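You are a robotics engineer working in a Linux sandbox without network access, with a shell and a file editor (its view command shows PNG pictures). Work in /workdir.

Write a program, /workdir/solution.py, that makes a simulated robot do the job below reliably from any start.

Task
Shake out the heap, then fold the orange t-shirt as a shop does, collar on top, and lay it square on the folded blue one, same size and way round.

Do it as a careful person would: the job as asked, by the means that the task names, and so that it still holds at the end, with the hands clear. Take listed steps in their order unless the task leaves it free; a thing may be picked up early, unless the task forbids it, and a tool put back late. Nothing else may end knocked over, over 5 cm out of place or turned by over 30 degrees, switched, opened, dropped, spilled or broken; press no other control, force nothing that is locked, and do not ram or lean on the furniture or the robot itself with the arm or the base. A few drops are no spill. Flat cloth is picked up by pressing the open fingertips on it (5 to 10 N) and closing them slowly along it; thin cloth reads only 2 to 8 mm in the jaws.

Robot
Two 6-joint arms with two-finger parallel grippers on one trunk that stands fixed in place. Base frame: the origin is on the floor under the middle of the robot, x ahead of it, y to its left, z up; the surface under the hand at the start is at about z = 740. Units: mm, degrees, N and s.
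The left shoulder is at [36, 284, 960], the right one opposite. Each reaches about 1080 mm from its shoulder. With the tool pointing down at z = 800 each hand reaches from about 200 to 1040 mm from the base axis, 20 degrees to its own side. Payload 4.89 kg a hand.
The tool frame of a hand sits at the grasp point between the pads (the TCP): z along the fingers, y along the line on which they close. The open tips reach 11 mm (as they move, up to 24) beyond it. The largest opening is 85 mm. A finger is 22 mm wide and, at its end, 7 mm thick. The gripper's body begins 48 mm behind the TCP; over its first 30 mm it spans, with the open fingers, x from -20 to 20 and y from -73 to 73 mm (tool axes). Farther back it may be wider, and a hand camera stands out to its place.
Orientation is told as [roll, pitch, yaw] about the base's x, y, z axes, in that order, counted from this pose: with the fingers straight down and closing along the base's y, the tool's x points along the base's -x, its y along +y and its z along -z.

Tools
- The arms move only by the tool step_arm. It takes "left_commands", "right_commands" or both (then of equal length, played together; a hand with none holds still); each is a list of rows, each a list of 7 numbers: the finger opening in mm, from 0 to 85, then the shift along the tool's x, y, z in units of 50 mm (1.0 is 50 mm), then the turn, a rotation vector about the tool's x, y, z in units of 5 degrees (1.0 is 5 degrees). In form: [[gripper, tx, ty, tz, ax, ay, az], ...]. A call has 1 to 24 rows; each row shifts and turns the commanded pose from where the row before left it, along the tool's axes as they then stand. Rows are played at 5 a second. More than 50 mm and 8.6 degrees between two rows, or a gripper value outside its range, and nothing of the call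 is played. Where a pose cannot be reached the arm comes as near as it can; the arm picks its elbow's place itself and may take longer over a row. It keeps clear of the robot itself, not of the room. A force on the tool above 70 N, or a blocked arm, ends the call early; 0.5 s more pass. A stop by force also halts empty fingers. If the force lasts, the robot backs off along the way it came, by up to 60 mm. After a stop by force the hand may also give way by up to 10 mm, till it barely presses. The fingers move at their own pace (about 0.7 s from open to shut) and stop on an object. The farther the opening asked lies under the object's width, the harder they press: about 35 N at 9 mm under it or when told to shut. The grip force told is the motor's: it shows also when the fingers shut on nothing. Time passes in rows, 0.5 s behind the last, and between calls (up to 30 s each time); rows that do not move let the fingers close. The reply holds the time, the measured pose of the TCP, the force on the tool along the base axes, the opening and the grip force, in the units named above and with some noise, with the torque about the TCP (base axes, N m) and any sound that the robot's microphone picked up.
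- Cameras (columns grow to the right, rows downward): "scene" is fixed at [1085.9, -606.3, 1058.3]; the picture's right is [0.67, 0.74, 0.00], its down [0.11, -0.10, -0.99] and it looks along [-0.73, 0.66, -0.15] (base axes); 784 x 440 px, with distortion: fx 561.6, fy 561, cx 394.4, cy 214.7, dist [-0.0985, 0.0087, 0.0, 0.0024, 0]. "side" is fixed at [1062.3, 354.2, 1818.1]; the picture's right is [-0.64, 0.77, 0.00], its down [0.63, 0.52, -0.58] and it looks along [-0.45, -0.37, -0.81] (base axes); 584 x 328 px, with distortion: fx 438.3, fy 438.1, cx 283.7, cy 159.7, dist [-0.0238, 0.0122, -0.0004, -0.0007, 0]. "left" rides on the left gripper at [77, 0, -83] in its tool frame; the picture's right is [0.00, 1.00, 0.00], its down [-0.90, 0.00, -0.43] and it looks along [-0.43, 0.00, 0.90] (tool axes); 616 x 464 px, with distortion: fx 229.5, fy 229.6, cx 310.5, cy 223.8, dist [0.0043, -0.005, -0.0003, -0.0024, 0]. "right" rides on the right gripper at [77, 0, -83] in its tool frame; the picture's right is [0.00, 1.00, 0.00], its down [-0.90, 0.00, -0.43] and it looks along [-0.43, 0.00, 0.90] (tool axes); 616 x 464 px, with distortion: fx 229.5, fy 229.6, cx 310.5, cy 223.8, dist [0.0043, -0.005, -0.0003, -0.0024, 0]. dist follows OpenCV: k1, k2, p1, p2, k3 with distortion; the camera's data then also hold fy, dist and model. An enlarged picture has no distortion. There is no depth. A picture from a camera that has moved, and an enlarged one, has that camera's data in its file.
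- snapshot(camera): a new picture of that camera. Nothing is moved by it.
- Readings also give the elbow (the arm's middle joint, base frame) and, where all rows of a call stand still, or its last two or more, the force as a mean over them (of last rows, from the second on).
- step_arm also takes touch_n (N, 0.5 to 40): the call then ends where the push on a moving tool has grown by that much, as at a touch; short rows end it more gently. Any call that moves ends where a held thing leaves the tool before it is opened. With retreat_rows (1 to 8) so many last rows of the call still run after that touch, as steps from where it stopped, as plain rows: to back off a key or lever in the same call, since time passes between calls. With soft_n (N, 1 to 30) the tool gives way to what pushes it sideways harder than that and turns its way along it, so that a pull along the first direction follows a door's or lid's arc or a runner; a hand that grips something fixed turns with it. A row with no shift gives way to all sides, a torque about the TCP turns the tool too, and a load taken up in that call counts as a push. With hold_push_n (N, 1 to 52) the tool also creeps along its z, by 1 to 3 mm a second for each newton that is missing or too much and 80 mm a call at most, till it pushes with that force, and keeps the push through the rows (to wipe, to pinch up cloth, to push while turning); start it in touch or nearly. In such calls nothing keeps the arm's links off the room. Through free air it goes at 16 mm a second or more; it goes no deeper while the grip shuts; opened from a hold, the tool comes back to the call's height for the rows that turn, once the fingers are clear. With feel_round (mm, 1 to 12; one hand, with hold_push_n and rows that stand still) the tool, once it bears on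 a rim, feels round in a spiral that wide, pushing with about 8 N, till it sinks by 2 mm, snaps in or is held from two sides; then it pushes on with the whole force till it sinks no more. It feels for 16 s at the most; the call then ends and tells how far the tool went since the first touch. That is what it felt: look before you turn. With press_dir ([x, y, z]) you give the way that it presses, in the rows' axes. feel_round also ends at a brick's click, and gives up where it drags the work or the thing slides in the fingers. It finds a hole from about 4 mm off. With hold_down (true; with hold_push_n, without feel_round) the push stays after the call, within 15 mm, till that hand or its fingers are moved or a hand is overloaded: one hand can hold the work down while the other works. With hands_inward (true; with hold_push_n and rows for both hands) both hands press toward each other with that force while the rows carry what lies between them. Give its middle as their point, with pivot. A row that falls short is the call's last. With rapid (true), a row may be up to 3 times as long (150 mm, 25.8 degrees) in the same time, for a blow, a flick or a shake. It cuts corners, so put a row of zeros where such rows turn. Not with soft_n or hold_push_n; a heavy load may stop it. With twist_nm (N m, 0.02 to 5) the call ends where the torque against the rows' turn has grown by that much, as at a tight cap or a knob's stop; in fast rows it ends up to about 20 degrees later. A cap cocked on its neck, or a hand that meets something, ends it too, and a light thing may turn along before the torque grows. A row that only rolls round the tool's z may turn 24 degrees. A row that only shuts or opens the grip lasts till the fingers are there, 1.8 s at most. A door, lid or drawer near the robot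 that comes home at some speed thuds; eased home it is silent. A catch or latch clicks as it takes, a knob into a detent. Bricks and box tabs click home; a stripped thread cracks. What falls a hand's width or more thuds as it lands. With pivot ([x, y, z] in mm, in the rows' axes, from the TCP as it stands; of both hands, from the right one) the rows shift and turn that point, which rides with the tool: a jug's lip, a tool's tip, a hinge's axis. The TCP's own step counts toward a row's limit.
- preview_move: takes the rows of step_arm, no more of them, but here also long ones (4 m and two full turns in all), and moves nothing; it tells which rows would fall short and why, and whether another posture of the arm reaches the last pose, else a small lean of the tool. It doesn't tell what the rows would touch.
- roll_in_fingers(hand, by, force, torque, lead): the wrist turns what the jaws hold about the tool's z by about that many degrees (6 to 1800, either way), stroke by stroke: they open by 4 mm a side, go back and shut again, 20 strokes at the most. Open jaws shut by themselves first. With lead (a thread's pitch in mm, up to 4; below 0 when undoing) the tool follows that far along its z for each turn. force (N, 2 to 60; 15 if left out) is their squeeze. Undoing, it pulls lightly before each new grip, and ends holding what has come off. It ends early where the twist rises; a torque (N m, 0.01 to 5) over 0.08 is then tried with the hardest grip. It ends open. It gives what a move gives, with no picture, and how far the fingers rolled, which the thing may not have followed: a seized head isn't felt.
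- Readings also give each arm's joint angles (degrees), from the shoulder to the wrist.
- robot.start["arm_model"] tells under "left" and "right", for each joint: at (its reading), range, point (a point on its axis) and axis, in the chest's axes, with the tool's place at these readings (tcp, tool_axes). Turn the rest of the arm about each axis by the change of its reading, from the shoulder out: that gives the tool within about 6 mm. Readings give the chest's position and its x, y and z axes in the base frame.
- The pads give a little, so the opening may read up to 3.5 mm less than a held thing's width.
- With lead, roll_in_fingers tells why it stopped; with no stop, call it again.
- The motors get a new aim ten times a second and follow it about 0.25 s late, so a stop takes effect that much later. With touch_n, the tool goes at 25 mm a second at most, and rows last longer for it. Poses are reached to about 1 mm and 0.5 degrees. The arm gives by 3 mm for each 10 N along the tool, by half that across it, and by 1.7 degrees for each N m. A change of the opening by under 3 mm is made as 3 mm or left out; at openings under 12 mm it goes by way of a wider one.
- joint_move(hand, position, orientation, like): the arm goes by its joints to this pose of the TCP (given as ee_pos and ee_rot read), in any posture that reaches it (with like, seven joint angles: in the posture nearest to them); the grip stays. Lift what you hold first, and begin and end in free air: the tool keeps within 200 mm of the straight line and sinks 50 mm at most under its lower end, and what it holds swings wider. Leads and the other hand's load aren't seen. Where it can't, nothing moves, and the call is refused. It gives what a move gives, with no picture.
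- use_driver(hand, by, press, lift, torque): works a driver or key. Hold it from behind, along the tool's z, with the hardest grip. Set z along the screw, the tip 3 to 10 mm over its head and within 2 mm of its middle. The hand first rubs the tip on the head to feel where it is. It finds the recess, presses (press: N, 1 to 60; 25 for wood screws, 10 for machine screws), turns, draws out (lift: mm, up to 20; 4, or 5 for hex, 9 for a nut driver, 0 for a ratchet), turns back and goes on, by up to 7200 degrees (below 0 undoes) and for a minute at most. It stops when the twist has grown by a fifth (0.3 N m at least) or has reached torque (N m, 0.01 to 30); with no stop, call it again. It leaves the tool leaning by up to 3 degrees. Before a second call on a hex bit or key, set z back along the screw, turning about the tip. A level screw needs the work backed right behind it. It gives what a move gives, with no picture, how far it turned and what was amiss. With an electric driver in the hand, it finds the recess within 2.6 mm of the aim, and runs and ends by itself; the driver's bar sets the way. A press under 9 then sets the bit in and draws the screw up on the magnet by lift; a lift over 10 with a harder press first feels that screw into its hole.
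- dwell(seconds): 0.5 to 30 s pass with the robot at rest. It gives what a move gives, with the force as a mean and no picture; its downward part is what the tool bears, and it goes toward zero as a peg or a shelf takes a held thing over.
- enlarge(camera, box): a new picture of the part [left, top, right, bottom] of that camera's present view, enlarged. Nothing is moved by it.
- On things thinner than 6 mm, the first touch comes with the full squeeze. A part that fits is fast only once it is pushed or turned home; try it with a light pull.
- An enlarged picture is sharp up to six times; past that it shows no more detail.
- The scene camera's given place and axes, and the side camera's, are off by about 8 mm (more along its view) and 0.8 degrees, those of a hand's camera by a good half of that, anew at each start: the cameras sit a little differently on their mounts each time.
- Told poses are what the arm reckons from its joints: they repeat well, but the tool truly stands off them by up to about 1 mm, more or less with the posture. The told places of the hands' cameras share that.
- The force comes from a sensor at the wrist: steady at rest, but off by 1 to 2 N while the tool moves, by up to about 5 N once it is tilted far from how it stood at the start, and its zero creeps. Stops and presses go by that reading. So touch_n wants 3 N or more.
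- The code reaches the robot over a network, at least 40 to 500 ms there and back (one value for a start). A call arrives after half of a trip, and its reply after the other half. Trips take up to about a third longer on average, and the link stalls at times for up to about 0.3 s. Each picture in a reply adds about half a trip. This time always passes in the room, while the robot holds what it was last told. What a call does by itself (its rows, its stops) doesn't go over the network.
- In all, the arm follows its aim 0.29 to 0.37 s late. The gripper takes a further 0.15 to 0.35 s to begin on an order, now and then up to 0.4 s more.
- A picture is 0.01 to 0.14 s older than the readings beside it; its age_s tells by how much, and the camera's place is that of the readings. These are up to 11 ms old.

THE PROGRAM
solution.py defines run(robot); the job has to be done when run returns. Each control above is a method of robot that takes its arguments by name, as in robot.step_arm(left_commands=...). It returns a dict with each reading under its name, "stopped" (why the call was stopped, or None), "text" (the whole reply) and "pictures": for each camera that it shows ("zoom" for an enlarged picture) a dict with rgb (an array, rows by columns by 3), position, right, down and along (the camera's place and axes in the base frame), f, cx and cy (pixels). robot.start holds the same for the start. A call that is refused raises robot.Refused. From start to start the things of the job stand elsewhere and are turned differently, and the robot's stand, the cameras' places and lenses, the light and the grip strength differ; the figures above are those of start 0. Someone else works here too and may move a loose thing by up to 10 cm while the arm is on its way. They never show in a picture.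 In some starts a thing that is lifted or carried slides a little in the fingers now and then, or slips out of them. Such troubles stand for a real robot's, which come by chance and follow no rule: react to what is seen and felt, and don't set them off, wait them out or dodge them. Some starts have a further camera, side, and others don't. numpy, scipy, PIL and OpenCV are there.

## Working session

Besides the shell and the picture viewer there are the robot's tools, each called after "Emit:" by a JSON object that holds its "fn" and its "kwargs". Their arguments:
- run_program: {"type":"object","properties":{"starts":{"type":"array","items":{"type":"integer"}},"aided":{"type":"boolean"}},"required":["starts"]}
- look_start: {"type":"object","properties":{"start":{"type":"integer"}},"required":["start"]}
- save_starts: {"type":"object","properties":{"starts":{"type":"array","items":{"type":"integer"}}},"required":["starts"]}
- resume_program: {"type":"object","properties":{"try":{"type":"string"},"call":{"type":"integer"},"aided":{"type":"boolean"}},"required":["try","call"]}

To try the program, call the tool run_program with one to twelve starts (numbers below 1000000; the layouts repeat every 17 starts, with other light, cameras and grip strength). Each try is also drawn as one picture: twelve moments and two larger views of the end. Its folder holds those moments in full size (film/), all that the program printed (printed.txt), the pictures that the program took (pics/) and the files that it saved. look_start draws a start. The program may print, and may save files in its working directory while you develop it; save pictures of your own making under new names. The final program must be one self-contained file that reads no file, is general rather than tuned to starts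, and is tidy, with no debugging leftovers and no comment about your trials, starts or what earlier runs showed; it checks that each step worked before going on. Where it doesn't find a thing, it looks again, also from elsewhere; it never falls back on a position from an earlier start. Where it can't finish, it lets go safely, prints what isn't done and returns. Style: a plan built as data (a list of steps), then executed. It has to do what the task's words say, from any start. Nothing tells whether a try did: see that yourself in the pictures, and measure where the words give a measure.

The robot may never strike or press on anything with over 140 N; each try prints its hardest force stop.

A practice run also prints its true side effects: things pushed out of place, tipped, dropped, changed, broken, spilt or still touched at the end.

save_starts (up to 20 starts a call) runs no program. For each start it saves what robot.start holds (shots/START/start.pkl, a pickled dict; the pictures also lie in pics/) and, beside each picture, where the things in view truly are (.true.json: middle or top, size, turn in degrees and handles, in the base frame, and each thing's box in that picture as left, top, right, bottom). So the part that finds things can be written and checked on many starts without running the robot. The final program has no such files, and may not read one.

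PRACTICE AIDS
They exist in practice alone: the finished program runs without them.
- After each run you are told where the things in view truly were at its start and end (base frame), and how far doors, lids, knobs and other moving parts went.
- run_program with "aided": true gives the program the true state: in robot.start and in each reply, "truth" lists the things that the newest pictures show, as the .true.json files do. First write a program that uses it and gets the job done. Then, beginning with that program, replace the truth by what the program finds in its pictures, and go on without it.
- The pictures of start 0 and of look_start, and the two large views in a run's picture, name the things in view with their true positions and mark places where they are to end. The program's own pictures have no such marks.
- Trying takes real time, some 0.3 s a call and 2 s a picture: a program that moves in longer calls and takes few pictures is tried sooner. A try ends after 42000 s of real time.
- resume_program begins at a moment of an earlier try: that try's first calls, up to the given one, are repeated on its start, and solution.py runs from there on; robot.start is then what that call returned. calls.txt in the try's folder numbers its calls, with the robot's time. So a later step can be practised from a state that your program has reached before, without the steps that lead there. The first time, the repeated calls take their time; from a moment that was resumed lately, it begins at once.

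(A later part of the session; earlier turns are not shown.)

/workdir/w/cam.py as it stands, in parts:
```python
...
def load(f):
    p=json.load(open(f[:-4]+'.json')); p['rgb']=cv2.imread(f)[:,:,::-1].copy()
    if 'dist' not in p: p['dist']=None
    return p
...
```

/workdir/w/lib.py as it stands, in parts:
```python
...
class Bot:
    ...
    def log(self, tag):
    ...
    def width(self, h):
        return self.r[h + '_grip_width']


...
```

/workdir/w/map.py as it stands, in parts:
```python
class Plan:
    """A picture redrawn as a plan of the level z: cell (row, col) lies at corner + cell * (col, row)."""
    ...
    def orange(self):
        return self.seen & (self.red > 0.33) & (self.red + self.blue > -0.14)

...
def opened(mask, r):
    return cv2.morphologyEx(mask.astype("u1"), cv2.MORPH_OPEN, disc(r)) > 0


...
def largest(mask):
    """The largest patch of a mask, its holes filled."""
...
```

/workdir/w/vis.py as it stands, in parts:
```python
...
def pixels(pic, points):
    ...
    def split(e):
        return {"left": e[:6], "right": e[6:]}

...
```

View /workdir/w/o.jpg

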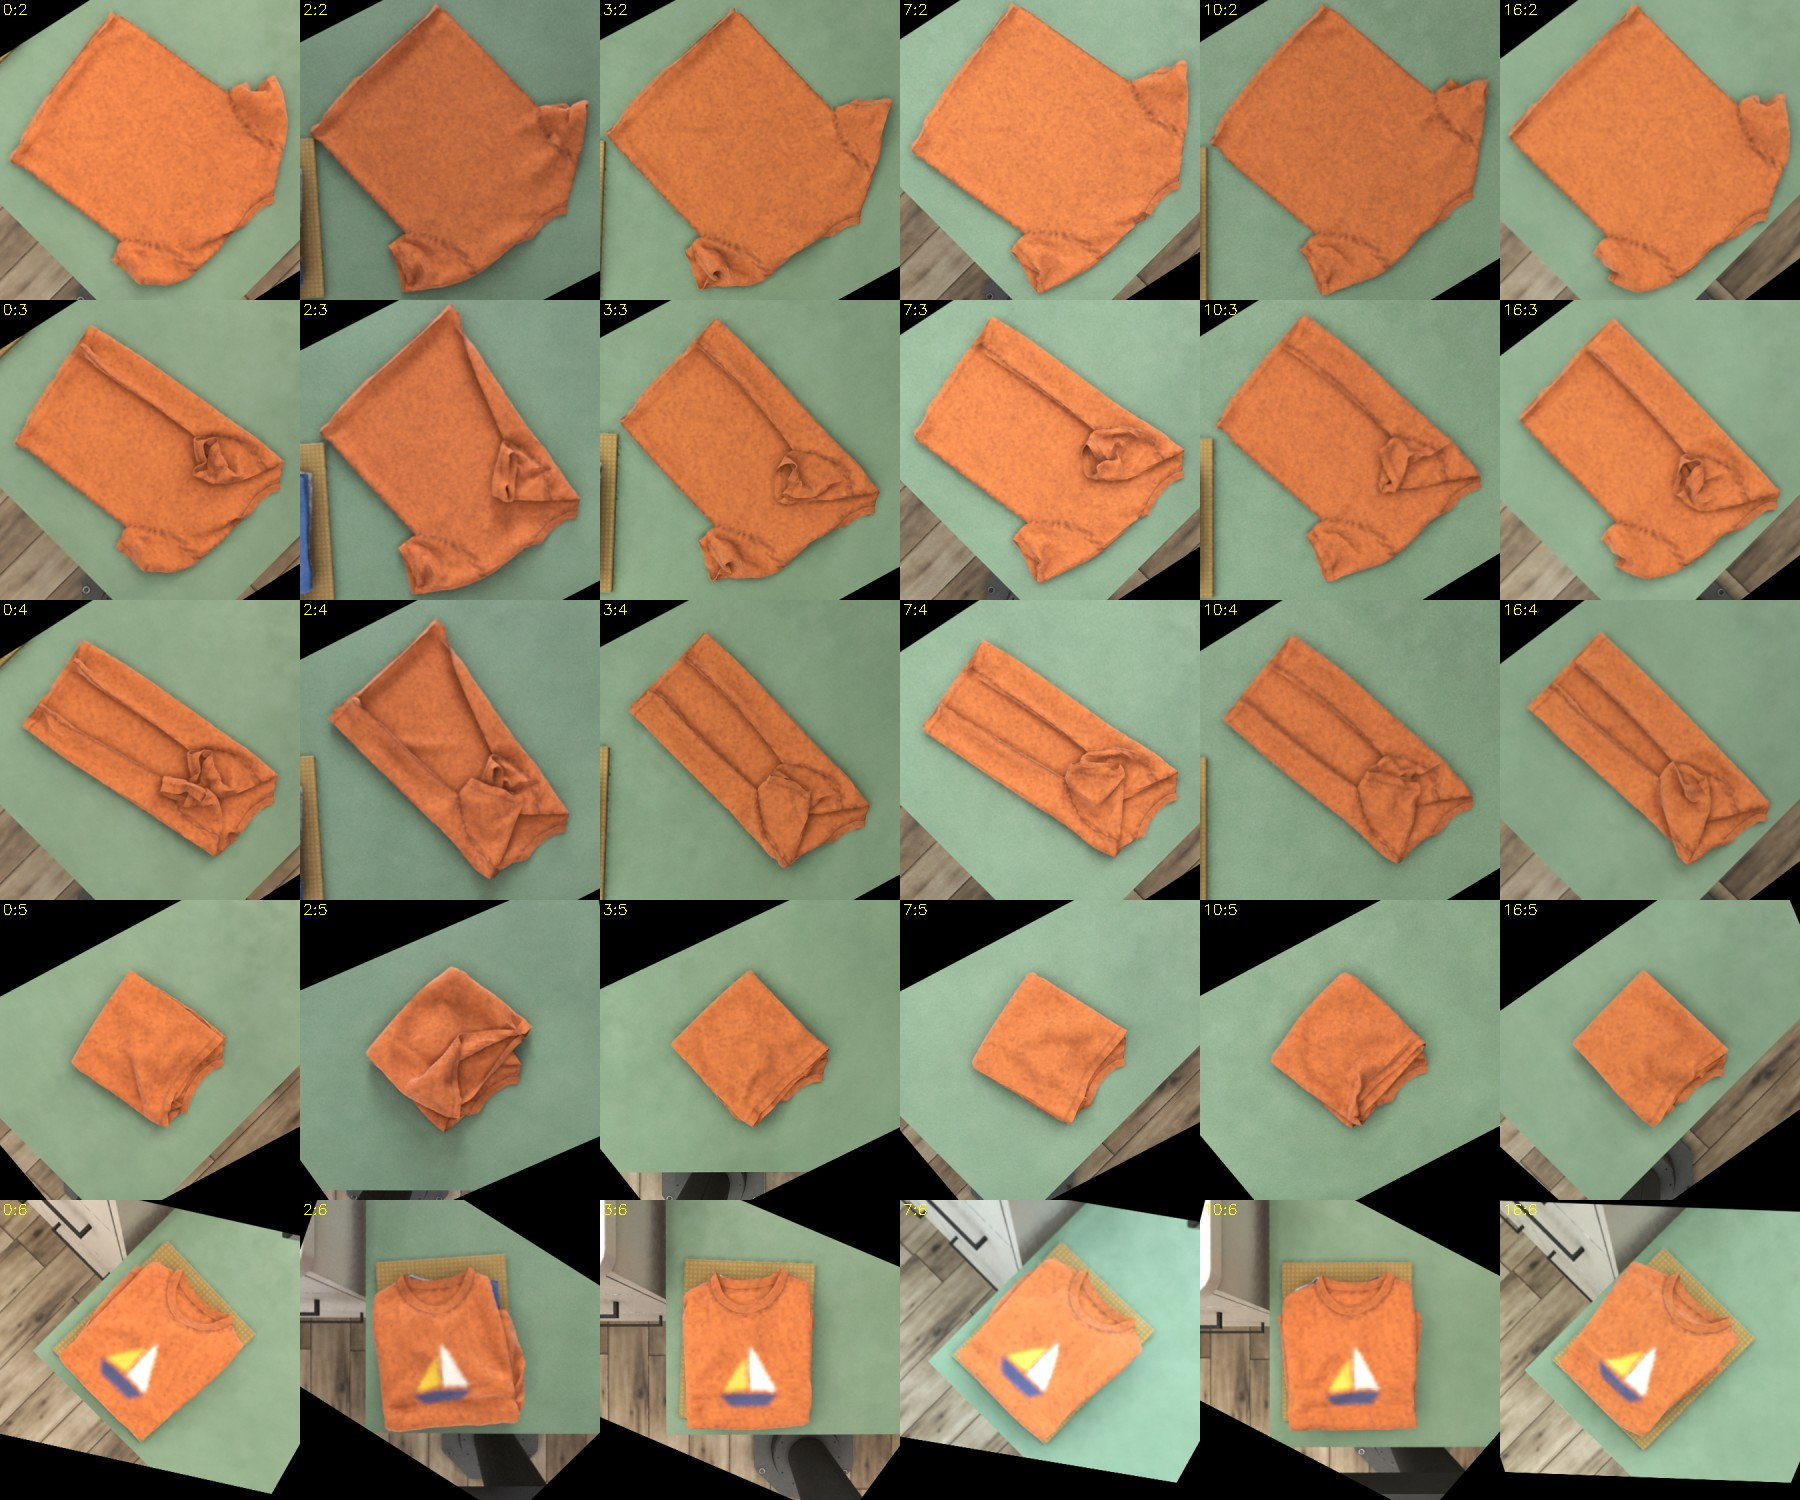

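```bash
cd /workdir; for s in 0 2 3 7 10 16; do echo == $s; grep -A1 -E '^\[pinch' runs/010_start$s/log.txt | grep '^    l' | sed -E 's/\[[-0-9, ]*\] \[[-0-9, ]*\] F \[[-0-9]*, [-0-9]*, //g' | tr -s ' ' | tr '\n' ';'; echo; grep -E 'extent' runs/010_start$s/log.txt | cut -c1-200; done; cat >> w/map.py <<'E'


def relief(plan, other, levels):
    """Height of each cell of a plan, from its own picture and another one: the level at which they agree best."""
    def grain(pic, z):
        u, v = pixels(pic, np.dstack([plan.xy, np.full(plan.xy.shape[:2], z)]))
        grey = cv2.remap(np.log(pic["rgb"].astype("f4") + 8).sum(2), u.astype("f4"), v.astype("f4"), cv2.INTER_LINEAR)
        return cv2.GaussianBlur(grey, (0, 0), 1 / plan.cell) - cv2.GaussianBlur(grey, (0, 0), 5 / plan.cell)

    def mean(a):
        return cv2.GaussianBlur(a, (0, 0), 6 / plan.cell)

    score = []
    for z in levels:
        a, b = grain(plan.pic, z), grain(other, z)
        score.append(mean(a * b) / np.sqrt(mean(a * a) * mean(b * b) + 1e-12))
    return levels[np.argmax(score, 0)], np.max(score, 0)
E
cat > w/heights.py <<'E'
import sys,glob,pickle
for f in ('lib','vis','map'): exec(open(f'/workdir/w/{f}.py').read())
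run=sys.argv[1]; cols=[]
for d in sorted(glob.glob(f'/workdir/runs/{run}_*'),key=lambda d:int(d.split('start')[-1])):
    L=pickle.load(open(d+'/looks.pkl','rb')); col=[]
    for i,z0,half in ((4,740,225),(-1,790,150)):
        p=L[i]; pl=Plan(p,(700,-100),800,5.,z0+15.); q=pl.xy[largest(opened(pl.orange(),1))]; c=(q.min(0)+q.max(0))/2
        pl=Plan(p,c,half,half/150,z0+15.); H,S=relief(pl,p['second'],np.arange(z0-20,z0+60,2.))
        im=cv2.applyColorMap(np.clip((H-z0)*5,0,255).astype('u1'),cv2.COLORMAP_JET)[...,::-1].copy(); m=largest(opened(pl.orange(),1)); im[(S<.45)]//=3; im[~m]=pl.rgb[~m]
        print(d[-7:],i,np.percentile(H[m&(S>.5)]-z0,[5,25,50,75,95]),(S[m]>.5).mean().round(2))
        for x in ([pl.rgb,im] if i<0 else [im]): col.append(np.ascontiguousarray(x.transpose(1,0,2)[::-1,::-1])[:300,:300])
    cols.append(np.vstack(col))
cv2.imwrite('/workdir/w/o.jpg',np.hstack(cols)[:,:,::-1],[1,90])
E
python3 w/heights.py 010
```

```text
== 0
 l 13] w 4.4 34.6 r 9] w 3.2 35.0; l 6] w 3.6 34.5 r 8] w 2.8 35.6; l 8] w 2.4 34.5 r 8] w 2.0 34.6; l 8] w 2.4 34.6 r 13] w 2.8 34.8; l 12] w 4.0 34.3 r 7] w 3.2 34.7; l 10] w 7.2 29.2 r 12] w 8.4 19.6;
   extent a -424.0 9.0 b [(-390, -118, 101), (-330, -206, 200), (-270, -185, 207), (-210, -153, 167), (-150, -154, 165), (-90, -156, 163), (-30, -156, 160)]
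   extent a -421.0 18.0 b [(-390, -90, 92), (-330, -95, 195), (-270, -95, 204), (-210, -97, 162), (-150, -97, 159), (-90, -97, 156), (-30, -95, 151)]
   extent a -419.0 22.0 b [(-390, -87, 92), (-330, -93, 96), (-270, -92, 97), (-210, -94, 98), (-150, -93, 100), (-90, -93, 102), (-30, -90, 101)]
   extent a -406.0 -181.0 b [(-390, -76, 76), (-330, -93, 102), (-270, -93, 101), (-210, -91, 102)]
   extent a -226.0 11.0 b [(-210, -67, 88), (-150, -101, 105), (-90, -98, 102), (-30, -89, 96)]
== 2
 l 12] w 2.4 38.1 r 12] w 2.9 38.9; l 9] w 3.5 39.1 r 10] w 2.4 38.5; l 8] w 0.0 31.7 r 17] w 2.0 38.9; l 11] w 2.0 38.7 r 12] w 2.0 38.5; l 11] w 2.9 38.7 r 7] w 2.4 38.9; l 14] w 6.8 38.6 r 10] w 7.3 28.3;
   extent a -421.0 8.0 b [(-390, -108, 115), (-330, -199, 231), (-270, -175, 216), (-210, -156, 165), (-150, -157, 163), (-90, -158, 162), (-30, -158, 159)]
   extent a -421.0 10.0 b [(-390, -87, 101), (-330, -97, 223), (-270, -105, 216), (-210, -115, 163), (-150, -128, 160), (-90, -141, 158), (-30, -160, 155)]
   extent a -420.0 17.0 b [(-390, -85, 94), (-330, -95, 101), (-270, -103, 97), (-210, -112, 98), (-150, -124, 98), (-90, -136, 99), (-30, -151, 99)]
   extent a -413.0 -182.0 b [(-390, -83, 49), (-330, -139, 97), (-270, -132, 98), (-210, -124, 96)]
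   extent a -226.0 17.0 b [(-210, -78, 69), (-150, -110, 95), (-90, -107, 111), (-30, -107, 109)]
== 3
 l 12] w 3.6 42.9 r 10] w 3.2 43.0; l 10] w 3.2 42.9 r 8] w 2.5 42.5; l 6] w 2.5 43.0 r 13] w 2.5 42.7; l 8] w 3.2 42.7 r 10] w 2.5 42.4; l 10] w 3.2 42.9 r 8] w 4.0 42.7; l 11] w 7.2 42.8 r 13] w 5.0 42.9;
   extent a -425.0 6.0 b [(-390, -112, 57), (-330, -207, 210), (-270, -202, 212), (-210, -154, 165), (-150, -154, 165), (-90, -155, 163), (-30, -156, 162)]
   extent a -423.0 15.0 b [(-390, -90, 41), (-330, -95, 206), (-270, -94, 210), (-210, -96, 159), (-150, -97, 159), (-90, -98, 158), (-30, -96, 156)]
   extent a -423.0 17.0 b [(-390, -88, 41), (-330, -93, 99), (-270, -92, 97), (-210, -93, 98), (-150, -94, 99), (-90, -95, 100), (-30, -93, 100)]
   extent a -411.0 -184.0 b [(-390, -80, 89), (-330, -89, 103), (-270, -90, 101), (-210, -89, 99)]
   extent a -229.0 19.0 b [(-210, -65, 87), (-150, -102, 98), (-90, -99, 94), (-30, -95, 97)]
== 7
 l 8] w 2.3 35.5 r 9] w 3.2 36.1; l 8] w 2.3 35.8 r 7] w 2.3 35.9; l 7] w 2.3 35.8 r 9] w 2.3 36.1; l 10] w 2.0 35.6 r 6] w 2.0 36.0; l 10] w 2.9 35.6 r 9] w 2.9 35.4; l 11] w 7.2 14.7 r 10] w 7.6 15.4;
   extent a -423.0 14.0 b [(-390, -110, 91), (-330, -208, 237), (-270, -181, 226), (-210, -149, 173), (-150, -150, 171), (-90, -152, 168), (-30, -154, 165)]
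   extent a -422.0 19.0 b [(-390, -92, 84), (-330, -95, 222), (-270, -93, 222), (-210, -96, 164), (-150, -99, 161), (-90, -102, 158), (-30, -104, 154)]
   extent a -421.0 22.0 b [(-390, -88, 91), (-330, -91, 103), (-270, -89, 99), (-210, -91, 100), (-150, -93, 100), (-90, -95, 99), (-30, -95, 99)]
   extent a -407.0 -181.0 b [(-390, -74, 62), (-330, -93, 101), (-270, -92, 101), (-210, -90, 104)]
   extent a -224.0 14.0 b [(-210, -73, 78), (-150, -104, 102), (-90, -104, 95), (-30, -98, 90)]
== 10
 l 11] w 2.4 32.6 r 11] w 3.2 33.0; l 10] w 2.4 32.7 r 8] w 2.4 32.6; l 8] w 2.4 32.2 r 12] w 2.7 32.5; l 11] w 1.9 32.7 r 3] w 2.4 32.6; l 11] w 2.7 33.0 r 10] w 2.7 32.7; l 11] w 7.6 31.7 r 15] w 7.3 32.5;
   extent a -420.0 12.0 b [(-390, -110, 112), (-330, -202, 236), (-270, -199, 213), (-210, -156, 165), (-150, -156, 165), (-90, -157, 165), (-30, -158, 161)]
   extent a -420.0 16.0 b [(-390, -85, 69), (-330, -95, 222), (-270, -97, 209), (-210, -99, 156), (-150, -103, 154), (-90, -104, 154), (-30, -103, 150)]
   extent a -418.0 20.0 b [(-390, -80, 39), (-330, -92, 104), (-270, -93, 100), (-210, -95, 101), (-150, -97, 102), (-90, -98, 103), (-30, -95, 101)]
   extent a -406.0 -178.0 b [(-390, -69, 33), (-330, -91, 108), (-270, -96, 106), (-210, -98, 108)]
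   extent a -224.0 18.0 b [(-210, -52, 90), (-150, -107, 110), (-90, -101, 103), (-30, -96, 98)]
== 16
 l 10] w 3.9 27.9 r 8] w 3.9 27.8; l 5] w 2.5 28.2 r 7] w 2.8 27.6; l 5] w 3.1 27.8 r 8] w 3.1 27.8; l 5] w 2.5 27.7 r 8] w 3.1 27.7; l 7] w 3.1 27.8 r 7] w 3.1 27.6; l 10] w 6.7 27.5 r 13] w 5.9 27.6;
   extent a -428.0 7.0 b [(-390, -133, 130), (-330, -204, 212), (-270, -192, 204), (-210, -157, 165), (-150, -157, 164), (-90, -158, 164), (-30, -160, 163)]
   extent a -426.0 15.0 b [(-390, -76, 106), (-330, -80, 207), (-270, -82, 204), (-210, -85, 160), (-150, -87, 158), (-90, -89, 156), (-30, -89, 153)]
   extent a -423.0 17.0 b [(-390, -72, 54), (-330, -76, 95), (-270, -78, 95), (-210, -80, 97), (-150, -82, 99), (-90, -83, 101), (-30, -82, 101)]
   extent a -409.0 -184.0 b [(-390, -68, 69), (-330, -80, 109), (-270, -78, 105), (-210, -78, 101)]
   extent a -222.0 14.0 b [(-210, -54, 85), (-150, -108, 99), (-90, -99, 90), (-30, -92, 86)]
_start0 4 [ 0.  6. 10. 14. 24.] 1.0
_start0 -1 [ 6. 16. 22. 24. 30.] 0.96
_start2 4 [ 4.  6. 14. 18. 26.] 1.0
_start2 -1 [ 2. 12. 18. 24. 28.] 0.96
_start3 4 [ 6. 12. 16. 18. 26.] 1.0
_start3 -1 [10. 20. 24. 28. 30.] 0.9
_start7 4 [ 4. 10. 14. 18. 28.] 1.0
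_start7 -1 [ 6. 16. 22. 24. 30.] 0.97
start10 4 [ 6. 12. 16. 18. 26.] 0.99
start10 -1 [ 4. 14. 20. 24. 28.] 0.97
start16 4 [ 8. 14. 16. 18. 32.] 1.0
start16 -1 [ 8. 20. 24. 28. 32.] 0.97
```

View /workdir/w/o.jpg

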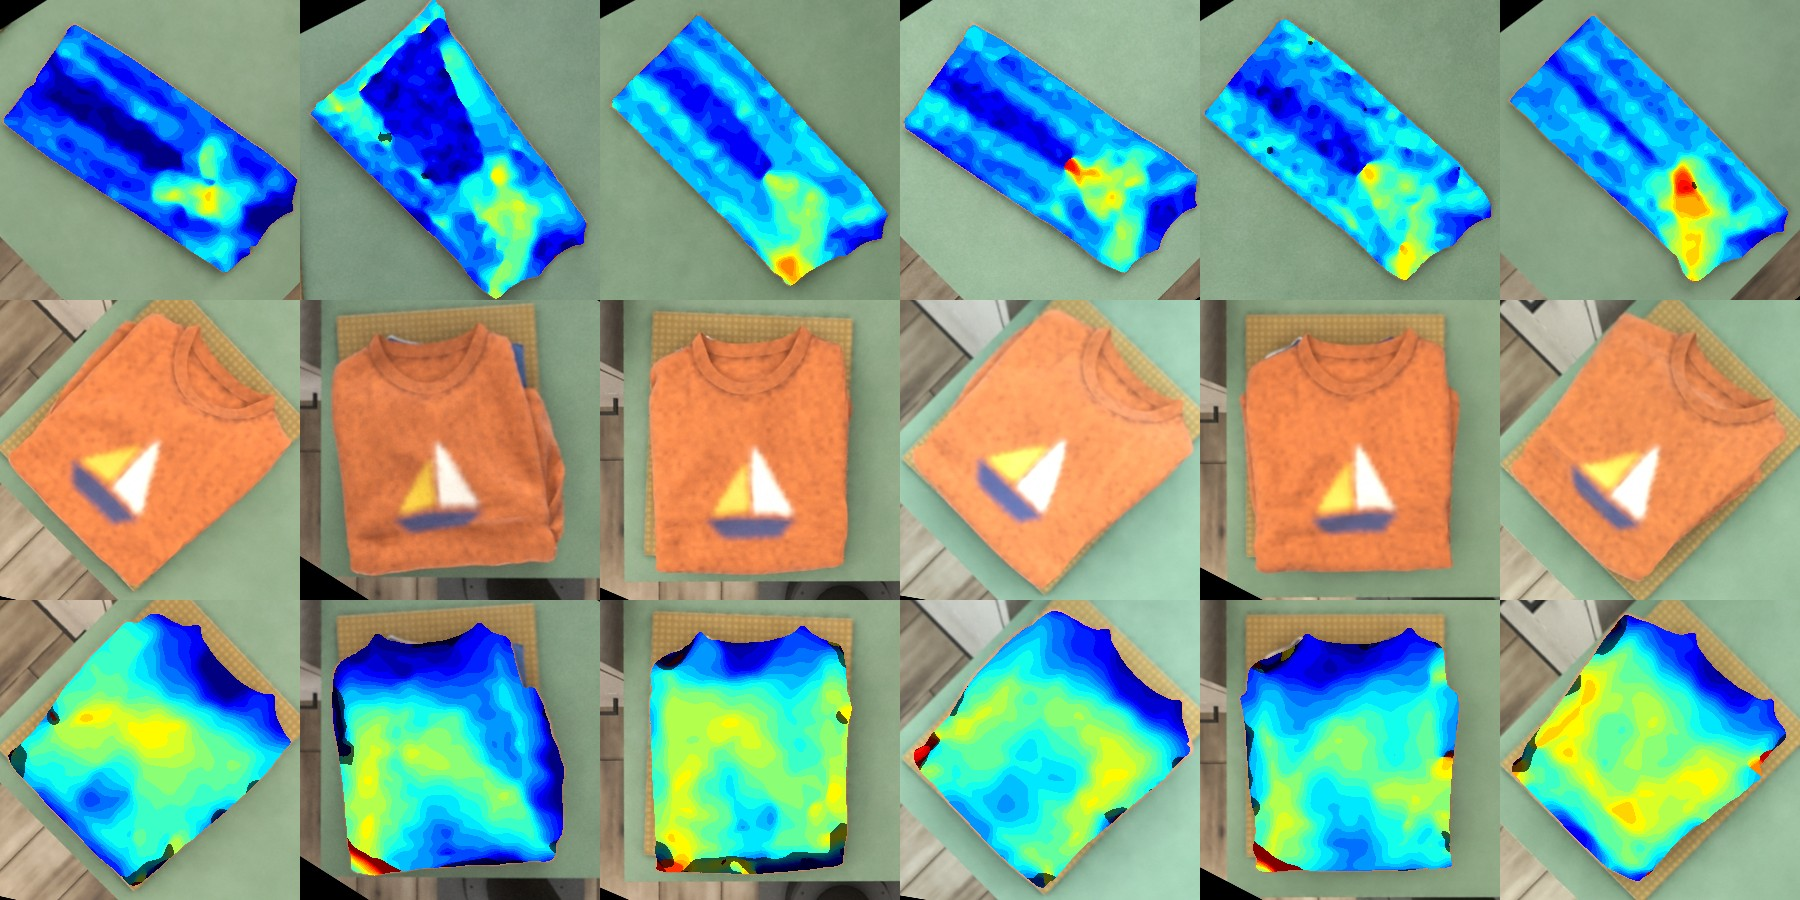

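```bash
mkdir -p /workdir/s; cd /workdir; cat > s/a_base.py <<'E'
"""Shake out the orange t-shirt, fold it as a shop does and lay it square on the folded blue one.

The job is the list PLAN at the end of this file. Each step looks at the shirt, moves it with both
hands and checks the outcome. Lengths are in mm and angles in degrees; heights count from the table
top, and a hand's place is that of its shut finger tips.
"""
import itertools
import math
from collections import namedtuple

import cv2
import numpy as np
from scipy.optimize import least_squares
from scipy.spatial.transform import Rotation

# The robot
SIDE = {"left": 1, "right": -1}
SHOULDER = {hand: np.array([60.0, 420.0 * side, 220.0]) for hand, side in SIDE.items()}
UPPER_ARM, FOREARM, WRIST_OFFSET, WRIST, HAND = 425.0, 392.0, 127.0, 100.0, 266.0
MOST_BENT, MOST_STRETCHED = 172.0, 808.0  # from the shoulder to the wrist
TIPS = 24.0  # the shut tips beyond the TCP
LENS = np.array([77.0, 0.0, -83.0 - TIPS])  # a hand's camera from the tips, in tool axes
CLEAR_ROWS = 258  # further down, the fingers stand in a hand camera's picture
OPEN, SHUT, EMPTY = 85.0, 0.0, 0.8  # openings; cloth in the jaws reads more than EMPTY
TABLE = 740.0  # the table's height over the floor, until it has been felt

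# The shirt
HEM, LENGTH = 318.0, 425.0

UP = np.array([0.0, 0.0, 1.0])


class Missed(Exception):
    """A step could not take hold; the shirt lies as it did, so the step can be tried again."""


class Spoilt(Exception):
    """A step left the shirt in a state from which the job has to go back."""


# ---------------------------------------------------------------- geometry

def vec(*values):
    return np.array(values, float)


def at(place, z):
    return vec(place[0], place[1], z)


def length(v):
    return float(np.linalg.norm(v))


def unit(v):
    return v / np.maximum(np.linalg.norm(v, axis=-1, keepdims=True), 1e-9)


def along(angle):
    return vec(math.cos(math.radians(angle)), math.sin(math.radians(angle)))


def heading(v):
    return math.degrees(math.atan2(v[1], v[0]))


def wrap(angle):
    return (angle + 180) % 360 - 180


def turned(rotation_vector):
    return cv2.Rodrigues(np.radians(rotation_vector))[0]


def turn_between(R, S):
    return Rotation.from_matrix(R.T @ S).as_rotvec(degrees=True)


def lean(R, toward, angle):
    """The tool R, leaned so that its fingers point toward a level direction."""
    return turned(angle * unit(vec(toward[1], -toward[0], 0))) @ R


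def tool(yaw, pitch=0.0):
    """Fingers down, then pitched to point toward yaw; the jaws close across that direction."""
    return lean(turned(yaw * UP) @ np.diag([-1.0, 1.0, -1.0]), along(yaw), pitch)


class Frame:
    """Level axes: a runs along the heading, b to its left."""

    def __init__(self, origin, angle):
        self.origin, self.heading = np.array(origin[:2], float), wrap(angle)
        self.ahead, self.left = along(angle), along(angle + 90)

    def point(self, a, b=0.0):
        return self.origin + a * self.ahead + b * self.left

    def local(self, points):
        return (points - self.origin) @ np.array([self.ahead, self.left]).T

    def moved(self, a=0.0, b=0.0, angle=0.0):
        return Frame(self.point(a, b), self.heading + angle)


# ---------------------------------------------------------------- what the arms can reach

def wrist_of(hand, p, R):
    """From the shoulder: the wrist's middle, its knuckle, and the normal of the arm's plane."""
    w = p - HAND * R[:, 2] - SHOULDER[hand]
    angle = math.atan2(w[1], w[0]) + SIDE[hand] * math.asin(min(WRIST_OFFSET / math.hypot(w[0], w[1]), 1))
    nx, ny = -math.sin(angle), math.cos(angle)
    x, y, z = R[:, 2]
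    return w, w - WRIST * unit(vec(-z * ny, z * nx, x * ny - y * nx)), vec(nx, ny, 0)


def stretch(hand, p, R):
    _, knuckle, normal = wrist_of(hand, p, R)
    return length(knuckle + SIDE[hand] * WRIST_OFFSET * normal)


def reaches(hand, p, R):
    w, knuckle, _ = wrist_of(hand, p, R)
    within_last_joint = unit(w - knuckle) @ R[:, 0] < math.cos(math.radians(12))
    return within_last_joint and MOST_BENT <= stretch(hand, p, R) <= MOST_STRETCHED


def within_reach(hand, p, R):
    """The pose itself if the arm is long enough for it; else leaned outward, and at last drawn in."""
    outward = unit(at(p - SHOULDER[hand], 0))
    best = (np.inf, R)
    for angle in range(66):
        S = lean(R, outward, angle)
        excess = stretch(hand, p, S) - MOST_STRETCHED
        if excess <= 0:
            return p, S
        best = min(best, (excess, S), key=lambda option: option[0])
    return p - best[0] * outward, best[1]


def arm_spheres(hand, p, R):
    w, knuckle, normal = wrist_of(hand, p, R)
    inward, ahead = -SIDE[hand] * normal, np.cross(normal, UP)
    end = knuckle - WRIST_OFFSET * inward
    d = length(end)
    bend = math.acos(np.clip((UPPER_ARM ** 2 + d * d - FOREARM ** 2) / (2 * UPPER_ARM * d), -1, 1))
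    rise = math.atan2(end[2], end @ ahead) + bend
    elbow = UPPER_ARM * (math.cos(rise) * ahead + math.sin(rise) * UP)
    lens = p + R @ LENS - SHOULDER[hand]
    links = [(138 * inward, elbow + 138 * inward, 60), (elbow, end, 48), (end, knuckle, 52), (knuckle, w, 52),
             (w, w + 190 * R[:, 2], 48), (lens, lens, 35)]
    middles = np.vstack([np.linspace(a, b, 6) for a, b, _ in links])
    return SHOULDER[hand] + middles, np.repeat([radius for _, _, radius in links], 6)


def gap(poses):
    """The least room between the two arms."""
    if len(poses) < 2:
        return np.inf
    (p, r), (q, s) = (arm_spheres(hand, *poses[hand][:2]) for hand in SIDE)
    return float((np.linalg.norm(p[:, None] - q, axis=2) - r[:, None] - s).min())


Grip = namedtuple("Grip", "place yaw pitch")
PINCH_LEANS = sorted(itertools.product(range(-45, 46, 15), range(-35, 36, 5)),
                     key=lambda option: 1.5 * abs(option[0]) + abs(option[1]))


def pinch_grips(wishes):
    """The grips nearest to the wished ones (hand: Grip) that the arms can take together, or None.

    The tool is only turned and pitched, so that both finger tips stay at one height."""
    for apart in (0, 8, 16, 24):
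        grips = {}
        for hand, (place, yaw, pitch) in wishes.items():
            options = (Grip(place, yaw + turn, min(pitch + apart + more, 35)) for turn, more in PINCH_LEANS)
            grips[hand] = next((g for g in options if reaches(hand, at(place, 0), tool(g.yaw, g.pitch))), None)
        if any(g is None for g in grips.values()):
            return None
        if gap({hand: (at(g.place, 0), tool(g.yaw, g.pitch)) for hand, g in grips.items()}) > 35:
            return grips
    return None


def facing(places, pitch=0.0):
    """Wishes for two hands at these places: the jaws close across the line between them."""
    yaw = heading(places["right"] - places["left"])
    return {"left": Grip(places["left"], yaw, pitch), "right": Grip(places["right"], yaw + 180, pitch)}


E
cat > s/b_vision.py <<'E'
# ---------------------------------------------------------------- pictures

def camera_axes(picture):
    return np.array([picture["right"], picture["down"], picture["along"]], float).T


def lens_of(picture):
    K = np.array([[picture["f"], 0, picture["cx"]], [0, picture.get("fy", picture["f"]), picture["cy"]], [0, 0, 1.0]])
    return K, np.zeros(5) if picture.get("dist") is None else np.array(picture["dist"], float)


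def corrected(picture, error, table=0.0):
    """The picture with its camera put right by a mount error (shift, turn), its height counted from the table."""
    axes = camera_axes(picture)
    right, down, ahead = (axes @ turned(error[3:])).T
    position = vec(*picture["position"]) + axes @ error[:3] - table * UP
    return dict(picture, position=position, right=right, down=down, along=ahead)


def pixels(picture, points):
    K, (k1, k2, p1, p2, k3) = lens_of(picture)
    q = (points - picture["position"]) @ camera_axes(picture)
    x, y = (np.clip(q[..., i] / np.maximum(q[..., 2], 1e-3), -3, 3) for i in (0, 1))
    r2 = x * x + y * y
    radial = 1 + k1 * r2 + k2 * r2 ** 2 + k3 * r2 ** 3
    u = K[0, 0] * (x * radial + 2 * p1 * x * y + p2 * (r2 + 2 * x * x)) + K[0, 2]
    v = K[1, 1] * (y * radial + p1 * (r2 + 2 * y * y) + 2 * p2 * x * y) + K[1, 2]
    return np.where(r2 < 3.2, u, -1e4).astype("f4"), v.astype("f4")


def mount_errors(shots):
    """How each hand's camera sits off its told place, from the points that pictures (hand, picture) share."""
    sift = cv2.SIFT_create(1500, contrastThreshold=0.015, enable_precise_upscale=True)
    found = []
    for _, picture in shots:
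        keys, looks = sift.detectAndCompute(cv2.cvtColor(picture["rgb"], cv2.COLOR_RGB2GRAY), None)
        xy = cv2.undistortPoints(np.array([[key.pt] for key in keys]), *lens_of(picture))[:, 0]
        found.append((np.c_[xy, np.ones(len(xy))], looks))
    pairs = []
    for i, j in itertools.combinations(range(len(shots)), 2):
        nearest = cv2.BFMatcher().knnMatch(found[i][1], found[j][1], k=2)
        good = [first for first, second in nearest if first.distance < 0.8 * second.distance]
        pairs.append((i, j, found[i][0][[m.queryIdx for m in good]], found[j][0][[m.trainIdx for m in good]]))

    def by_hand(errors):
        return dict(zip(SIDE, errors.reshape(2, 6)))

    def meetings(errors):
        """For each pair of rays: their miss in pixels, how far off and how high they meet, that height in pixels."""
        pictures = [corrected(picture, by_hand(errors)[hand]) for hand, picture in shots]
        rows = []
        for i, j, a, b in pairs:
            p, q = pictures[i], pictures[j]
            a, b, base = a @ camera_axes(p).T, b @ camera_axes(q).T, q["position"] - p["position"]
            normal = np.cross(a, b)
            size = np.maximum(np.linalg.norm(normal, axis=1), 1e-5)
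            s, t = ((np.cross(base, ray) * normal).sum(1) / size ** 2 for ray in (b, a))
            scale = p["f"] / np.maximum(abs(s + t) / 2, 1)
            z = p["position"][2] + s * a[:, 2]
            rows.append(np.c_[normal @ base / size * scale, np.minimum(s, t), z, z * scale * size / (a * a).sum(1)])
        return np.vstack(rows).T

    def residuals(errors, true, floor):
        miss, _, _, off_floor = meetings(errors)
        return np.r_[miss[true] / 0.8, off_floor[floor] / 1.6, errors / usual]

    errors, usual = np.zeros(12), np.tile([4, 4, 4, 0.45, 0.45, 0.45], 2)
    for gate in (8.0, 3.0, 1.5):
        miss, far, z, off_floor = meetings(errors)
        true = (abs(miss) < gate) & (far > 200) & (z > -150)
        floor = true & (abs(off_floor) < gate) & (z < 100)
        errors = least_squares(residuals, errors, loss="soft_l1", x_scale=usual, args=(true, floor)).x
    return by_hand(errors)


def morph(mask, operation, radius):
    disc = cv2.getStructuringElement(cv2.MORPH_ELLIPSE, (2 * int(radius) + 1,) * 2)
    return cv2.morphologyEx(mask.astype("u1"), operation, disc) > 0


def largest(mask):
    """The largest patch of a mask, with its holes filled."""
    rings = cv2.findContours(mask.astype("u1"), cv2.RETR_EXTERNAL, cv2.CHAIN_APPROX_NONE)[0]
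    patch = np.zeros(mask.shape, "u1")
    if rings:
        cv2.drawContours(patch, [max(rings, key=cv2.contourArea)], 0, 1, -1)
    return patch > 0


class TopView:
    """A picture redrawn as a map of the level z around a middle, with its colours sorted."""

    def __init__(self, picture, middle, half, z, cell=1.0):
        self.picture, self.corner, self.cell = picture, middle - half, cell
        steps = np.arange(0, 2 * half, cell)
        self.places = self.corner + np.stack(np.meshgrid(steps, steps), -1)
        rgb, self.seen = self.redrawn(picture, z)
        tone = np.log(cv2.GaussianBlur(rgb, (0, 0), 0.8) + 8)
        red, blue = tone[..., 0] - tone[..., 1], tone[..., 2] - tone[..., 1]
        self.orange = self.seen & (red > 0.3) & (red + blue > -0.13)
        self.blue = self.seen & (blue > 0.14) & (red < -0.08)
        self.table = self.seen & (red + blue < -0.18) & (red < -0.04)

    def redrawn(self, picture, z):
        u, v = pixels(picture, np.dstack([self.places, np.full(self.places.shape[:2], z)]))
        rows, columns = picture["rgb"].shape[:2]
        seen = (u > 0) & (u < columns - 1) & (v > 0) & (v < picture.get("clear_rows", rows) - 1)
        return cv2.remap(picture["rgb"], u, v, cv2.INTER_LINEAR).astype("f4"), seen

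    def value(self, field, places):
        cells = np.rint((places - self.corner) / self.cell).astype(int).clip(0, len(field) - 1)
        return field[cells[..., 1], cells[..., 0]]

    def heights(self, other, levels):
        """For each cell, the level at which the grain of this picture and of another one agree best."""
        def blur(field, size):
            return cv2.GaussianBlur(field, (0, 0), size / self.cell)

        def grain(picture, z):
            grey = np.log(self.redrawn(picture, z)[0] + 8).sum(2)
            return blur(grey, 1) - blur(grey, 5)

        def agreement(a, b):
            return blur(a * b, 7) / np.sqrt(blur(a * a, 7) * blur(b * b, 7) + 1e-12)

        return levels[np.argmax([agreement(grain(self.picture, z), grain(other, z)) for z in levels], 0)]


Corner = namedtuple("Corner", "place inward angle crispness index")


class Outline:
    """The outline of the largest patch of one colour in a top view; a print on the cloth belongs to it."""

    def __init__(self, view, colour):
        colour = morph(colour, cv2.MORPH_OPEN, 2)
        self.view = view
        self.mask = largest(colour | morph(largest(colour), cv2.MORPH_CLOSE, 14) & ~view.table)
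        self.area = self.mask.sum() * view.cell ** 2
        if self.area < 5000:
            raise Missed("the cloth is not in view")
        self.print_area = (self.mask & ~morph(colour, cv2.MORPH_DILATE, 2)).sum() * view.cell ** 2
        self.whole = not (self.mask & morph(~np.pad(view.seen[1:-1, 1:-1], 1), cv2.MORPH_DILATE, 3)).any()
        cells = cv2.findContours(self.mask.astype("u1"), cv2.RETR_EXTERNAL, cv2.CHAIN_APPROX_NONE)[0][0][::-1, 0]
        ring = view.corner + view.cell * (cells + np.roll(cells, 1, 0) + np.roll(cells, -1, 0)) / 3
        run = np.r_[0, np.linalg.norm(np.diff(ring, axis=0), axis=1).cumsum()]
        self.ring = np.stack([np.interp(np.arange(run[-1]), run, xy) for xy in ring.T], 1)  # anticlockwise, each mm
        self.middle = (self.ring.min(0) + self.ring.max(0)) / 2

    def extent(self, frame, near=0.0, within=np.inf):
        """From where to where the cloth reaches along the frame's a, within so much of b = near."""
        a, b = frame.local(self.ring).T
        a = a[abs(b - near) <= within]
        if not len(a):
            raise Spoilt("the cloth does not lie where it should")
        return vec(a.min(), a.max())

    def sides(self, frame, a, within=8.0):
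        """The b of the cloth's right and left edge at this a."""
        return self.extent(frame.moved(angle=90), -a, within)

    def corners(self):
        """The outline's corners. Those of the garment are crisp; where it is only bent over they are round."""
        def opening(span):
            back, on = (unit(np.roll(self.ring, k, 0) - self.ring) for k in (span, -span))
            angle = np.degrees(np.arctan2(on[:, 0] * back[:, 1] - on[:, 1] * back[:, 0], (on * back).sum(1))) % 360
            return angle, unit(back + on)

        (close, _), (wide, inward) = opening(7), opening(24)
        both = close + wide
        peaks = (wide < 135) & (both <= np.min([np.roll(both, k) for k in range(-20, 21)], 0))
        crisp = np.clip((150 - close) / 45, 0, 1) * np.clip((close - wide - 70) / -45, 0, 1)
        return [Corner(self.ring[i], inward[i], wide[i], crisp[i], i) for i in np.flatnonzero(peaks)]

    def hem(self):
        """A frame in the middle of the hem, heading away from the shirt, and the hem's length; or None.

        The hem is a straight edge of its length between two corners."""
        best, least = None, np.inf
        for p, q in itertools.permutations(self.corners(), 2):
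            span = length(q.place - p.place)
            frame = Frame((p.place + q.place) / 2, heading(q.place - p.place) - 90)
            edge = np.roll(self.ring, -p.index, 0)[:(q.index - p.index) % len(self.ring)]
            bow = abs(frame.local(edge)[:, 0]).max()
            doubt = abs(span - HEM) / 30 + bow / 15 + (abs(p.angle - 90) + abs(q.angle - 90)) / 60
            if HEM - 40 < span < HEM + 18 and bow < 22 and len(edge) < 1.15 * span and doubt < least:
                best, least = (frame, span), doubt
        return best

    def box(self):
        """The tightest box: a frame in its middle, heading along its longer sides, its length and width."""
        middle, size, angle = cv2.minAreaRect(self.ring.astype("f4"))
        return Frame(middle, angle if size[0] > size[1] else angle + 90), max(size), min(size)

    def collar_box(self):
        """The box of a folded shirt, heading to the collar: neck and shoulders leave that end less full."""
        frame, long, wide = self.box()
        a = frame.local(self.view.places[self.mask])[:, 0]
        fuller_ahead = (a > long / 2 - 22).sum() > (a < 22 - long / 2).sum()
        return frame.moved(angle=180 * fuller_ahead), long, wide


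E
cat > w/t5.py <<'E'
import sys,glob,pickle
exec(open('s/a_base.py').read()); exec(open('s/b_vision.py').read())
def rel(p): return dict(p,position=np.array(p['position'])-740*UP)
ims=[]
for d in sorted(glob.glob('runs/010_*'))+['runs/008_start14']:
    L=[rel(p) for p in pickle.load(open(d+'/looks.pkl','rb'))]; print(d)
    for i in (0,1,2,3,4,5,6):
        v=TopView(L[i],vec(700,-100),800,10,5.); q=v.places[largest(v.orange)]; c=(q.min(0)+q.max(0))/2
        v=TopView(L[i],c,320,3 if i<6 else 65); o=Outline(v,v.orange); h=o.hem()
        if i==0: print('  ',[(c.place.round().tolist(),round(c.angle),round(c.crispness,2)) for c in o.corners()])
        print('  ',i,o.whole,o.area,o.print_area,h and (round(h[0].heading),round(h[1])), [(round(c.angle),round(c.crispness,1)) for c in o.corners()] if 0<i<5 else (lambda b:(round(b[0].heading),round(b[1]),round(b[2]),round(o.area/b[1]/b[2],2)))(o.collar_box()))
E
python3 w/t5.py | sed 's/np.float64//g' | cut -c1-330
```

```text
runs/010_start0
   [([833.0, -22.0], 130, (0.0)), ([764.0, 111.0], 106, (0.62)), ([712.0, 102.0], 104, (0.09)), ([670.0, 61.0], 121, (0.0)), ([658.0, -67.0], 116, (0.0)), ([688.0, -122.0], 98, (0.72))]
   0 True 30283.0 9.0 None (88, 239, 177, (0.72))
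   1 True 95168.0 69.0 (56, 307) [(86, (1.0)), (102, (0.8)), (121, (0.5)), (75, (0.1))]
   2 True 138701.0 21.0 (56, 314) [(88, (0.8)), (103, (1.0)), (91, (0.2)), (108, (0.7)), (121, (0.7))]
   3 True 110182.0 3.0 None [(123, (0.4)), (104, (0.3)), (92, (0.4)), (107, (0.7)), (123, (0.7))]
   4 True 81304.0 4.0 None [(123, (0.4)), (104, (0.4)), (100, (0.2)), (111, (0.4)), (123, (0.6))]
   5 True 43198.0 0.0 None (-125, 231, 202, (0.92))
   6 True 43897.0 3467.0 None (-44, 237, 206, (0.9))
runs/010_start10
   [([608.0, -2.0], 133, (0.0)), ([506.0, 34.0], 105, (0.52)), ([468.0, -2.0], 99, (0.29)), ([456.0, -62.0], 126, (0.0)), ([521.0, -174.0], 121, (0.08)), ([579.0, -203.0], 100, (0.74))]
   0 True 30265.0 65.0 None (119, 245, 165, (0.75))
   1 True 97352.0 70.0 (51, 312) [(75, (1.0)), (98, (0.7)), (108, (0.7)), (94, (0.0))]
   2 True 141170.0 8.0 (51, 312) [(90, (1.0)), (122, (0.5)), (102, (1.0)), (102, (0.7)), (115, (0.6)), (106, (0.1)), (123, (0.6))]
   3 True 111210.0 6.0 None [(108, (0.5)), (100, (0.8)), (114, (0.6)), (103, (0.1)), (106, (0.8))]
   4 True 82116.0 0.0 None [(108, (0.5)), (100, (0.3)), (113, (0.5)), (106, (0.6))]
   5 True 43671.0 0.0 None (-132, 233, 212, (0.88))
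   6 True 45959.0 3154.0 None (3, 241, 218, (0.88))
runs/010_start16
   [([833.0, -92.0], 113, (0.75)), ([801.0, 142.0], 106, (0.6)), ([748.0, 126.0], 107, (0.17)), ([712.0, 82.0], 128, (0.0)), ([712.0, -45.0], 122, (0.15)), ([750.0, -100.0], 101, (0.7))]
   0 True 31574.0 122.0 None (101, 238, 185, (0.72))
   1 True 96826.0 77.0 (45, 314) [(92, (0.9)), (95, (0.8)), (111, (0.6)), (84, (0.3))]
   2 True 141605.0 19.0 (46, 316) [(80, (1.0)), (94, (0.3)), (118, (0.4)), (105, (0.8)), (130, (0.5)), (122, (0.9))]
   3 True 106573.0 13.0 None [(127, (0.3)), (99, (0.6)), (114, (0.4)), (108, (0.7)), (131, (0.5)), (122, (0.7))]
   4 True 75814.0 0.0 None [(125, (0.5)), (97, (0.7)), (97, (0.7)), (111, (0.1)), (120, (0.8))]
   5 True 40937.0 0.0 None (-135, 231, 195, (0.91))
   6 True 41654.0 3831.0 None (-40, 235, 210, (0.85))
runs/010_start2
   [([655.0, -247.0], 101, (0.74)), ([715.0, -194.0], 134, (0.47)), ([672.0, -47.0], 133, (0.0)), ([565.0, -15.0], 106, (0.49)), ([529.0, -53.0], 102, (0.38)), ([522.0, -117.0], 128, (0.0)), ([591.0, -220.0], 125, (0.09))]
   0 True 30377.0 60.0 None (123, 244, 166, (0.75))
   1 True 96274.0 67.0 (47, 312) [(77, (1.0)), (98, (0.8)), (116, (0.5)), (87, (0.1)), (113, (0.7))]
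   2 True 138976.0 4.0 (46, 315) [(78, (0.7)), (97, (1.0)), (95, (0.1)), (112, (0.4)), (106, (0.6)), (116, (0.8))]
   3 True 121408.0 5.0 (44, 321) [(85, (1.0)), (94, (0.3)), (111, (0.5)), (104, (0.5)), (118, (0.7))]
   4 True 89730.0 0.0 None [(85, (1.0)), (103, (0.8)), (109, (0.4)), (118, (0.6))]
   5 True 49740.0 4.0 None (-45, 245, 238, (0.85))
   6 True 47375.0 3024.0 None (7, 245, 224, (0.86))
runs/010_start3
   [([663.0, -172.0], 101, (0.79)), ([702.0, -12.0], 134, (0.07)), ([673.0, 28.0], 132, (0.0)), ([566.0, 56.0], 105, (0.57)), ([532.0, 17.0], 98, (0.3)), ([526.0, -44.0], 126, (0.0)), ([601.0, -149.0], 122, (0.0))]
   0 True 30163.0 68.0 None (124, 244, 165, (0.75))
   1 True 94453.0 84.0 (43, 306) [(88, (0.7)), (102, (0.9)), (121, (0.4)), (73, (0.6))]
   2 True 138427.0 4.0 (44, 308) [(75, (0.6)), (108, (0.9)), (101, (0.4)), (117, (0.5)), (101, (0.6)), (115, (0.8))]
   3 True 109899.0 2.0 None [(125, (0.3)), (102, (0.3)), (104, (0.4)), (116, (0.6)), (101, (0.7)), (116, (0.7))]
   4 True 80405.0 0.0 None [(125, (0.2)), (101, (0.3)), (104, (0.4)), (103, (0.3)), (117, (0.6))]
   5 True 42237.0 0.0 None (-137, 233, 205, (0.88))
   6 True 44699.0 3489.0 None (2, 246, 202, (0.9))
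runs/010_start7
   [([861.0, -109.0], 131, (0.06)), ([793.0, 22.0], 104, (0.64)), ([745.0, 16.0], 106, (0.32)), ([700.0, -24.0], 120, (0.0)), ([684.0, -156.0], 115, (0.08)), ([715.0, -212.0], 96, (0.83))]
   0 True 30276.0 26.0 None (97, 232, 182, (0.72))
   1 True 96894.0 69.0 (57, 311) [(78, (1.0)), (93, (1.0)), (117, (0.3)), (107, (0.6)), (128, (0.2))]
   2 True 142551.0 7.0 (56, 312) [(71, (0.3)), (106, (1.0)), (107, (0.1)), (111, (0.5)), (109, (0.5)), (120, (0.7))]
   3 True 114642.0 0.0 None [(124, (0.2)), (100, (0.5)), (105, (0.1)), (110, (0.6)), (107, (0.5)), (116, (0.8))]
   4 True 81777.0 0.0 None [(125, (0.4)), (99, (0.5)), (108, (0.2)), (114, (0.5)), (118, (0.7))]
   5 True 42732.0 0.0 None (-122, 234, 200, (0.92))
   6 True 44082.0 4319.0 None (-45, 237, 208, (0.9))
runs/008_start14
   [([585.0, -214.0], 101, (0.65)), ([651.0, -172.0], 135, (0.35)), ([650.0, -61.0], 134, (0.0)), ([628.0, -18.0], 134, (0.0)), ([529.0, 27.0], 104, (0.64)), ([488.0, -6.0], 100, (0.31)), ([472.0, -67.0], 127, (0.0)), ([526.0, -180.0], 123, (0.13))]
   0 True 30080.0 54.0 None (116, 242, 166, (0.75))
   1 True 93748.0 81.0 (47, 309) [(90, (0.8)), (106, (0.5)), (101, (0.6)), (111, (0.6)), (95, (0.5))]
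   2 True 136711.0 10.0 (50, 322) [(112, (0.4)), (101, (0.8)), (92, (0.8)), (131, (0.3)), (124, (0.4)), (116, (0.9)), (122, (0.8))]
   3 True 107456.0 4.0 (-35, 309) [(101, (0.7)), (132, (0.8)), (116, (0.2)), (92, (0.8)), (126, (0.2)), (111, (0.6)), (119, (0.8)), (113, (0.8))]
   4 True 79192.0 0.0 (-33, 335) [(101, (0.7)), (134, (0.8)), (120, (0.2)), (110, (0.4)), (113, (0.4)), (121, (0.7)), (114, (1.0))]
   5 True 43404.0 0.0 None (-40, 237, 225, (0.81))
   6 True 39165.0 1937.0 None (-180, 243, 207, (0.78))
```

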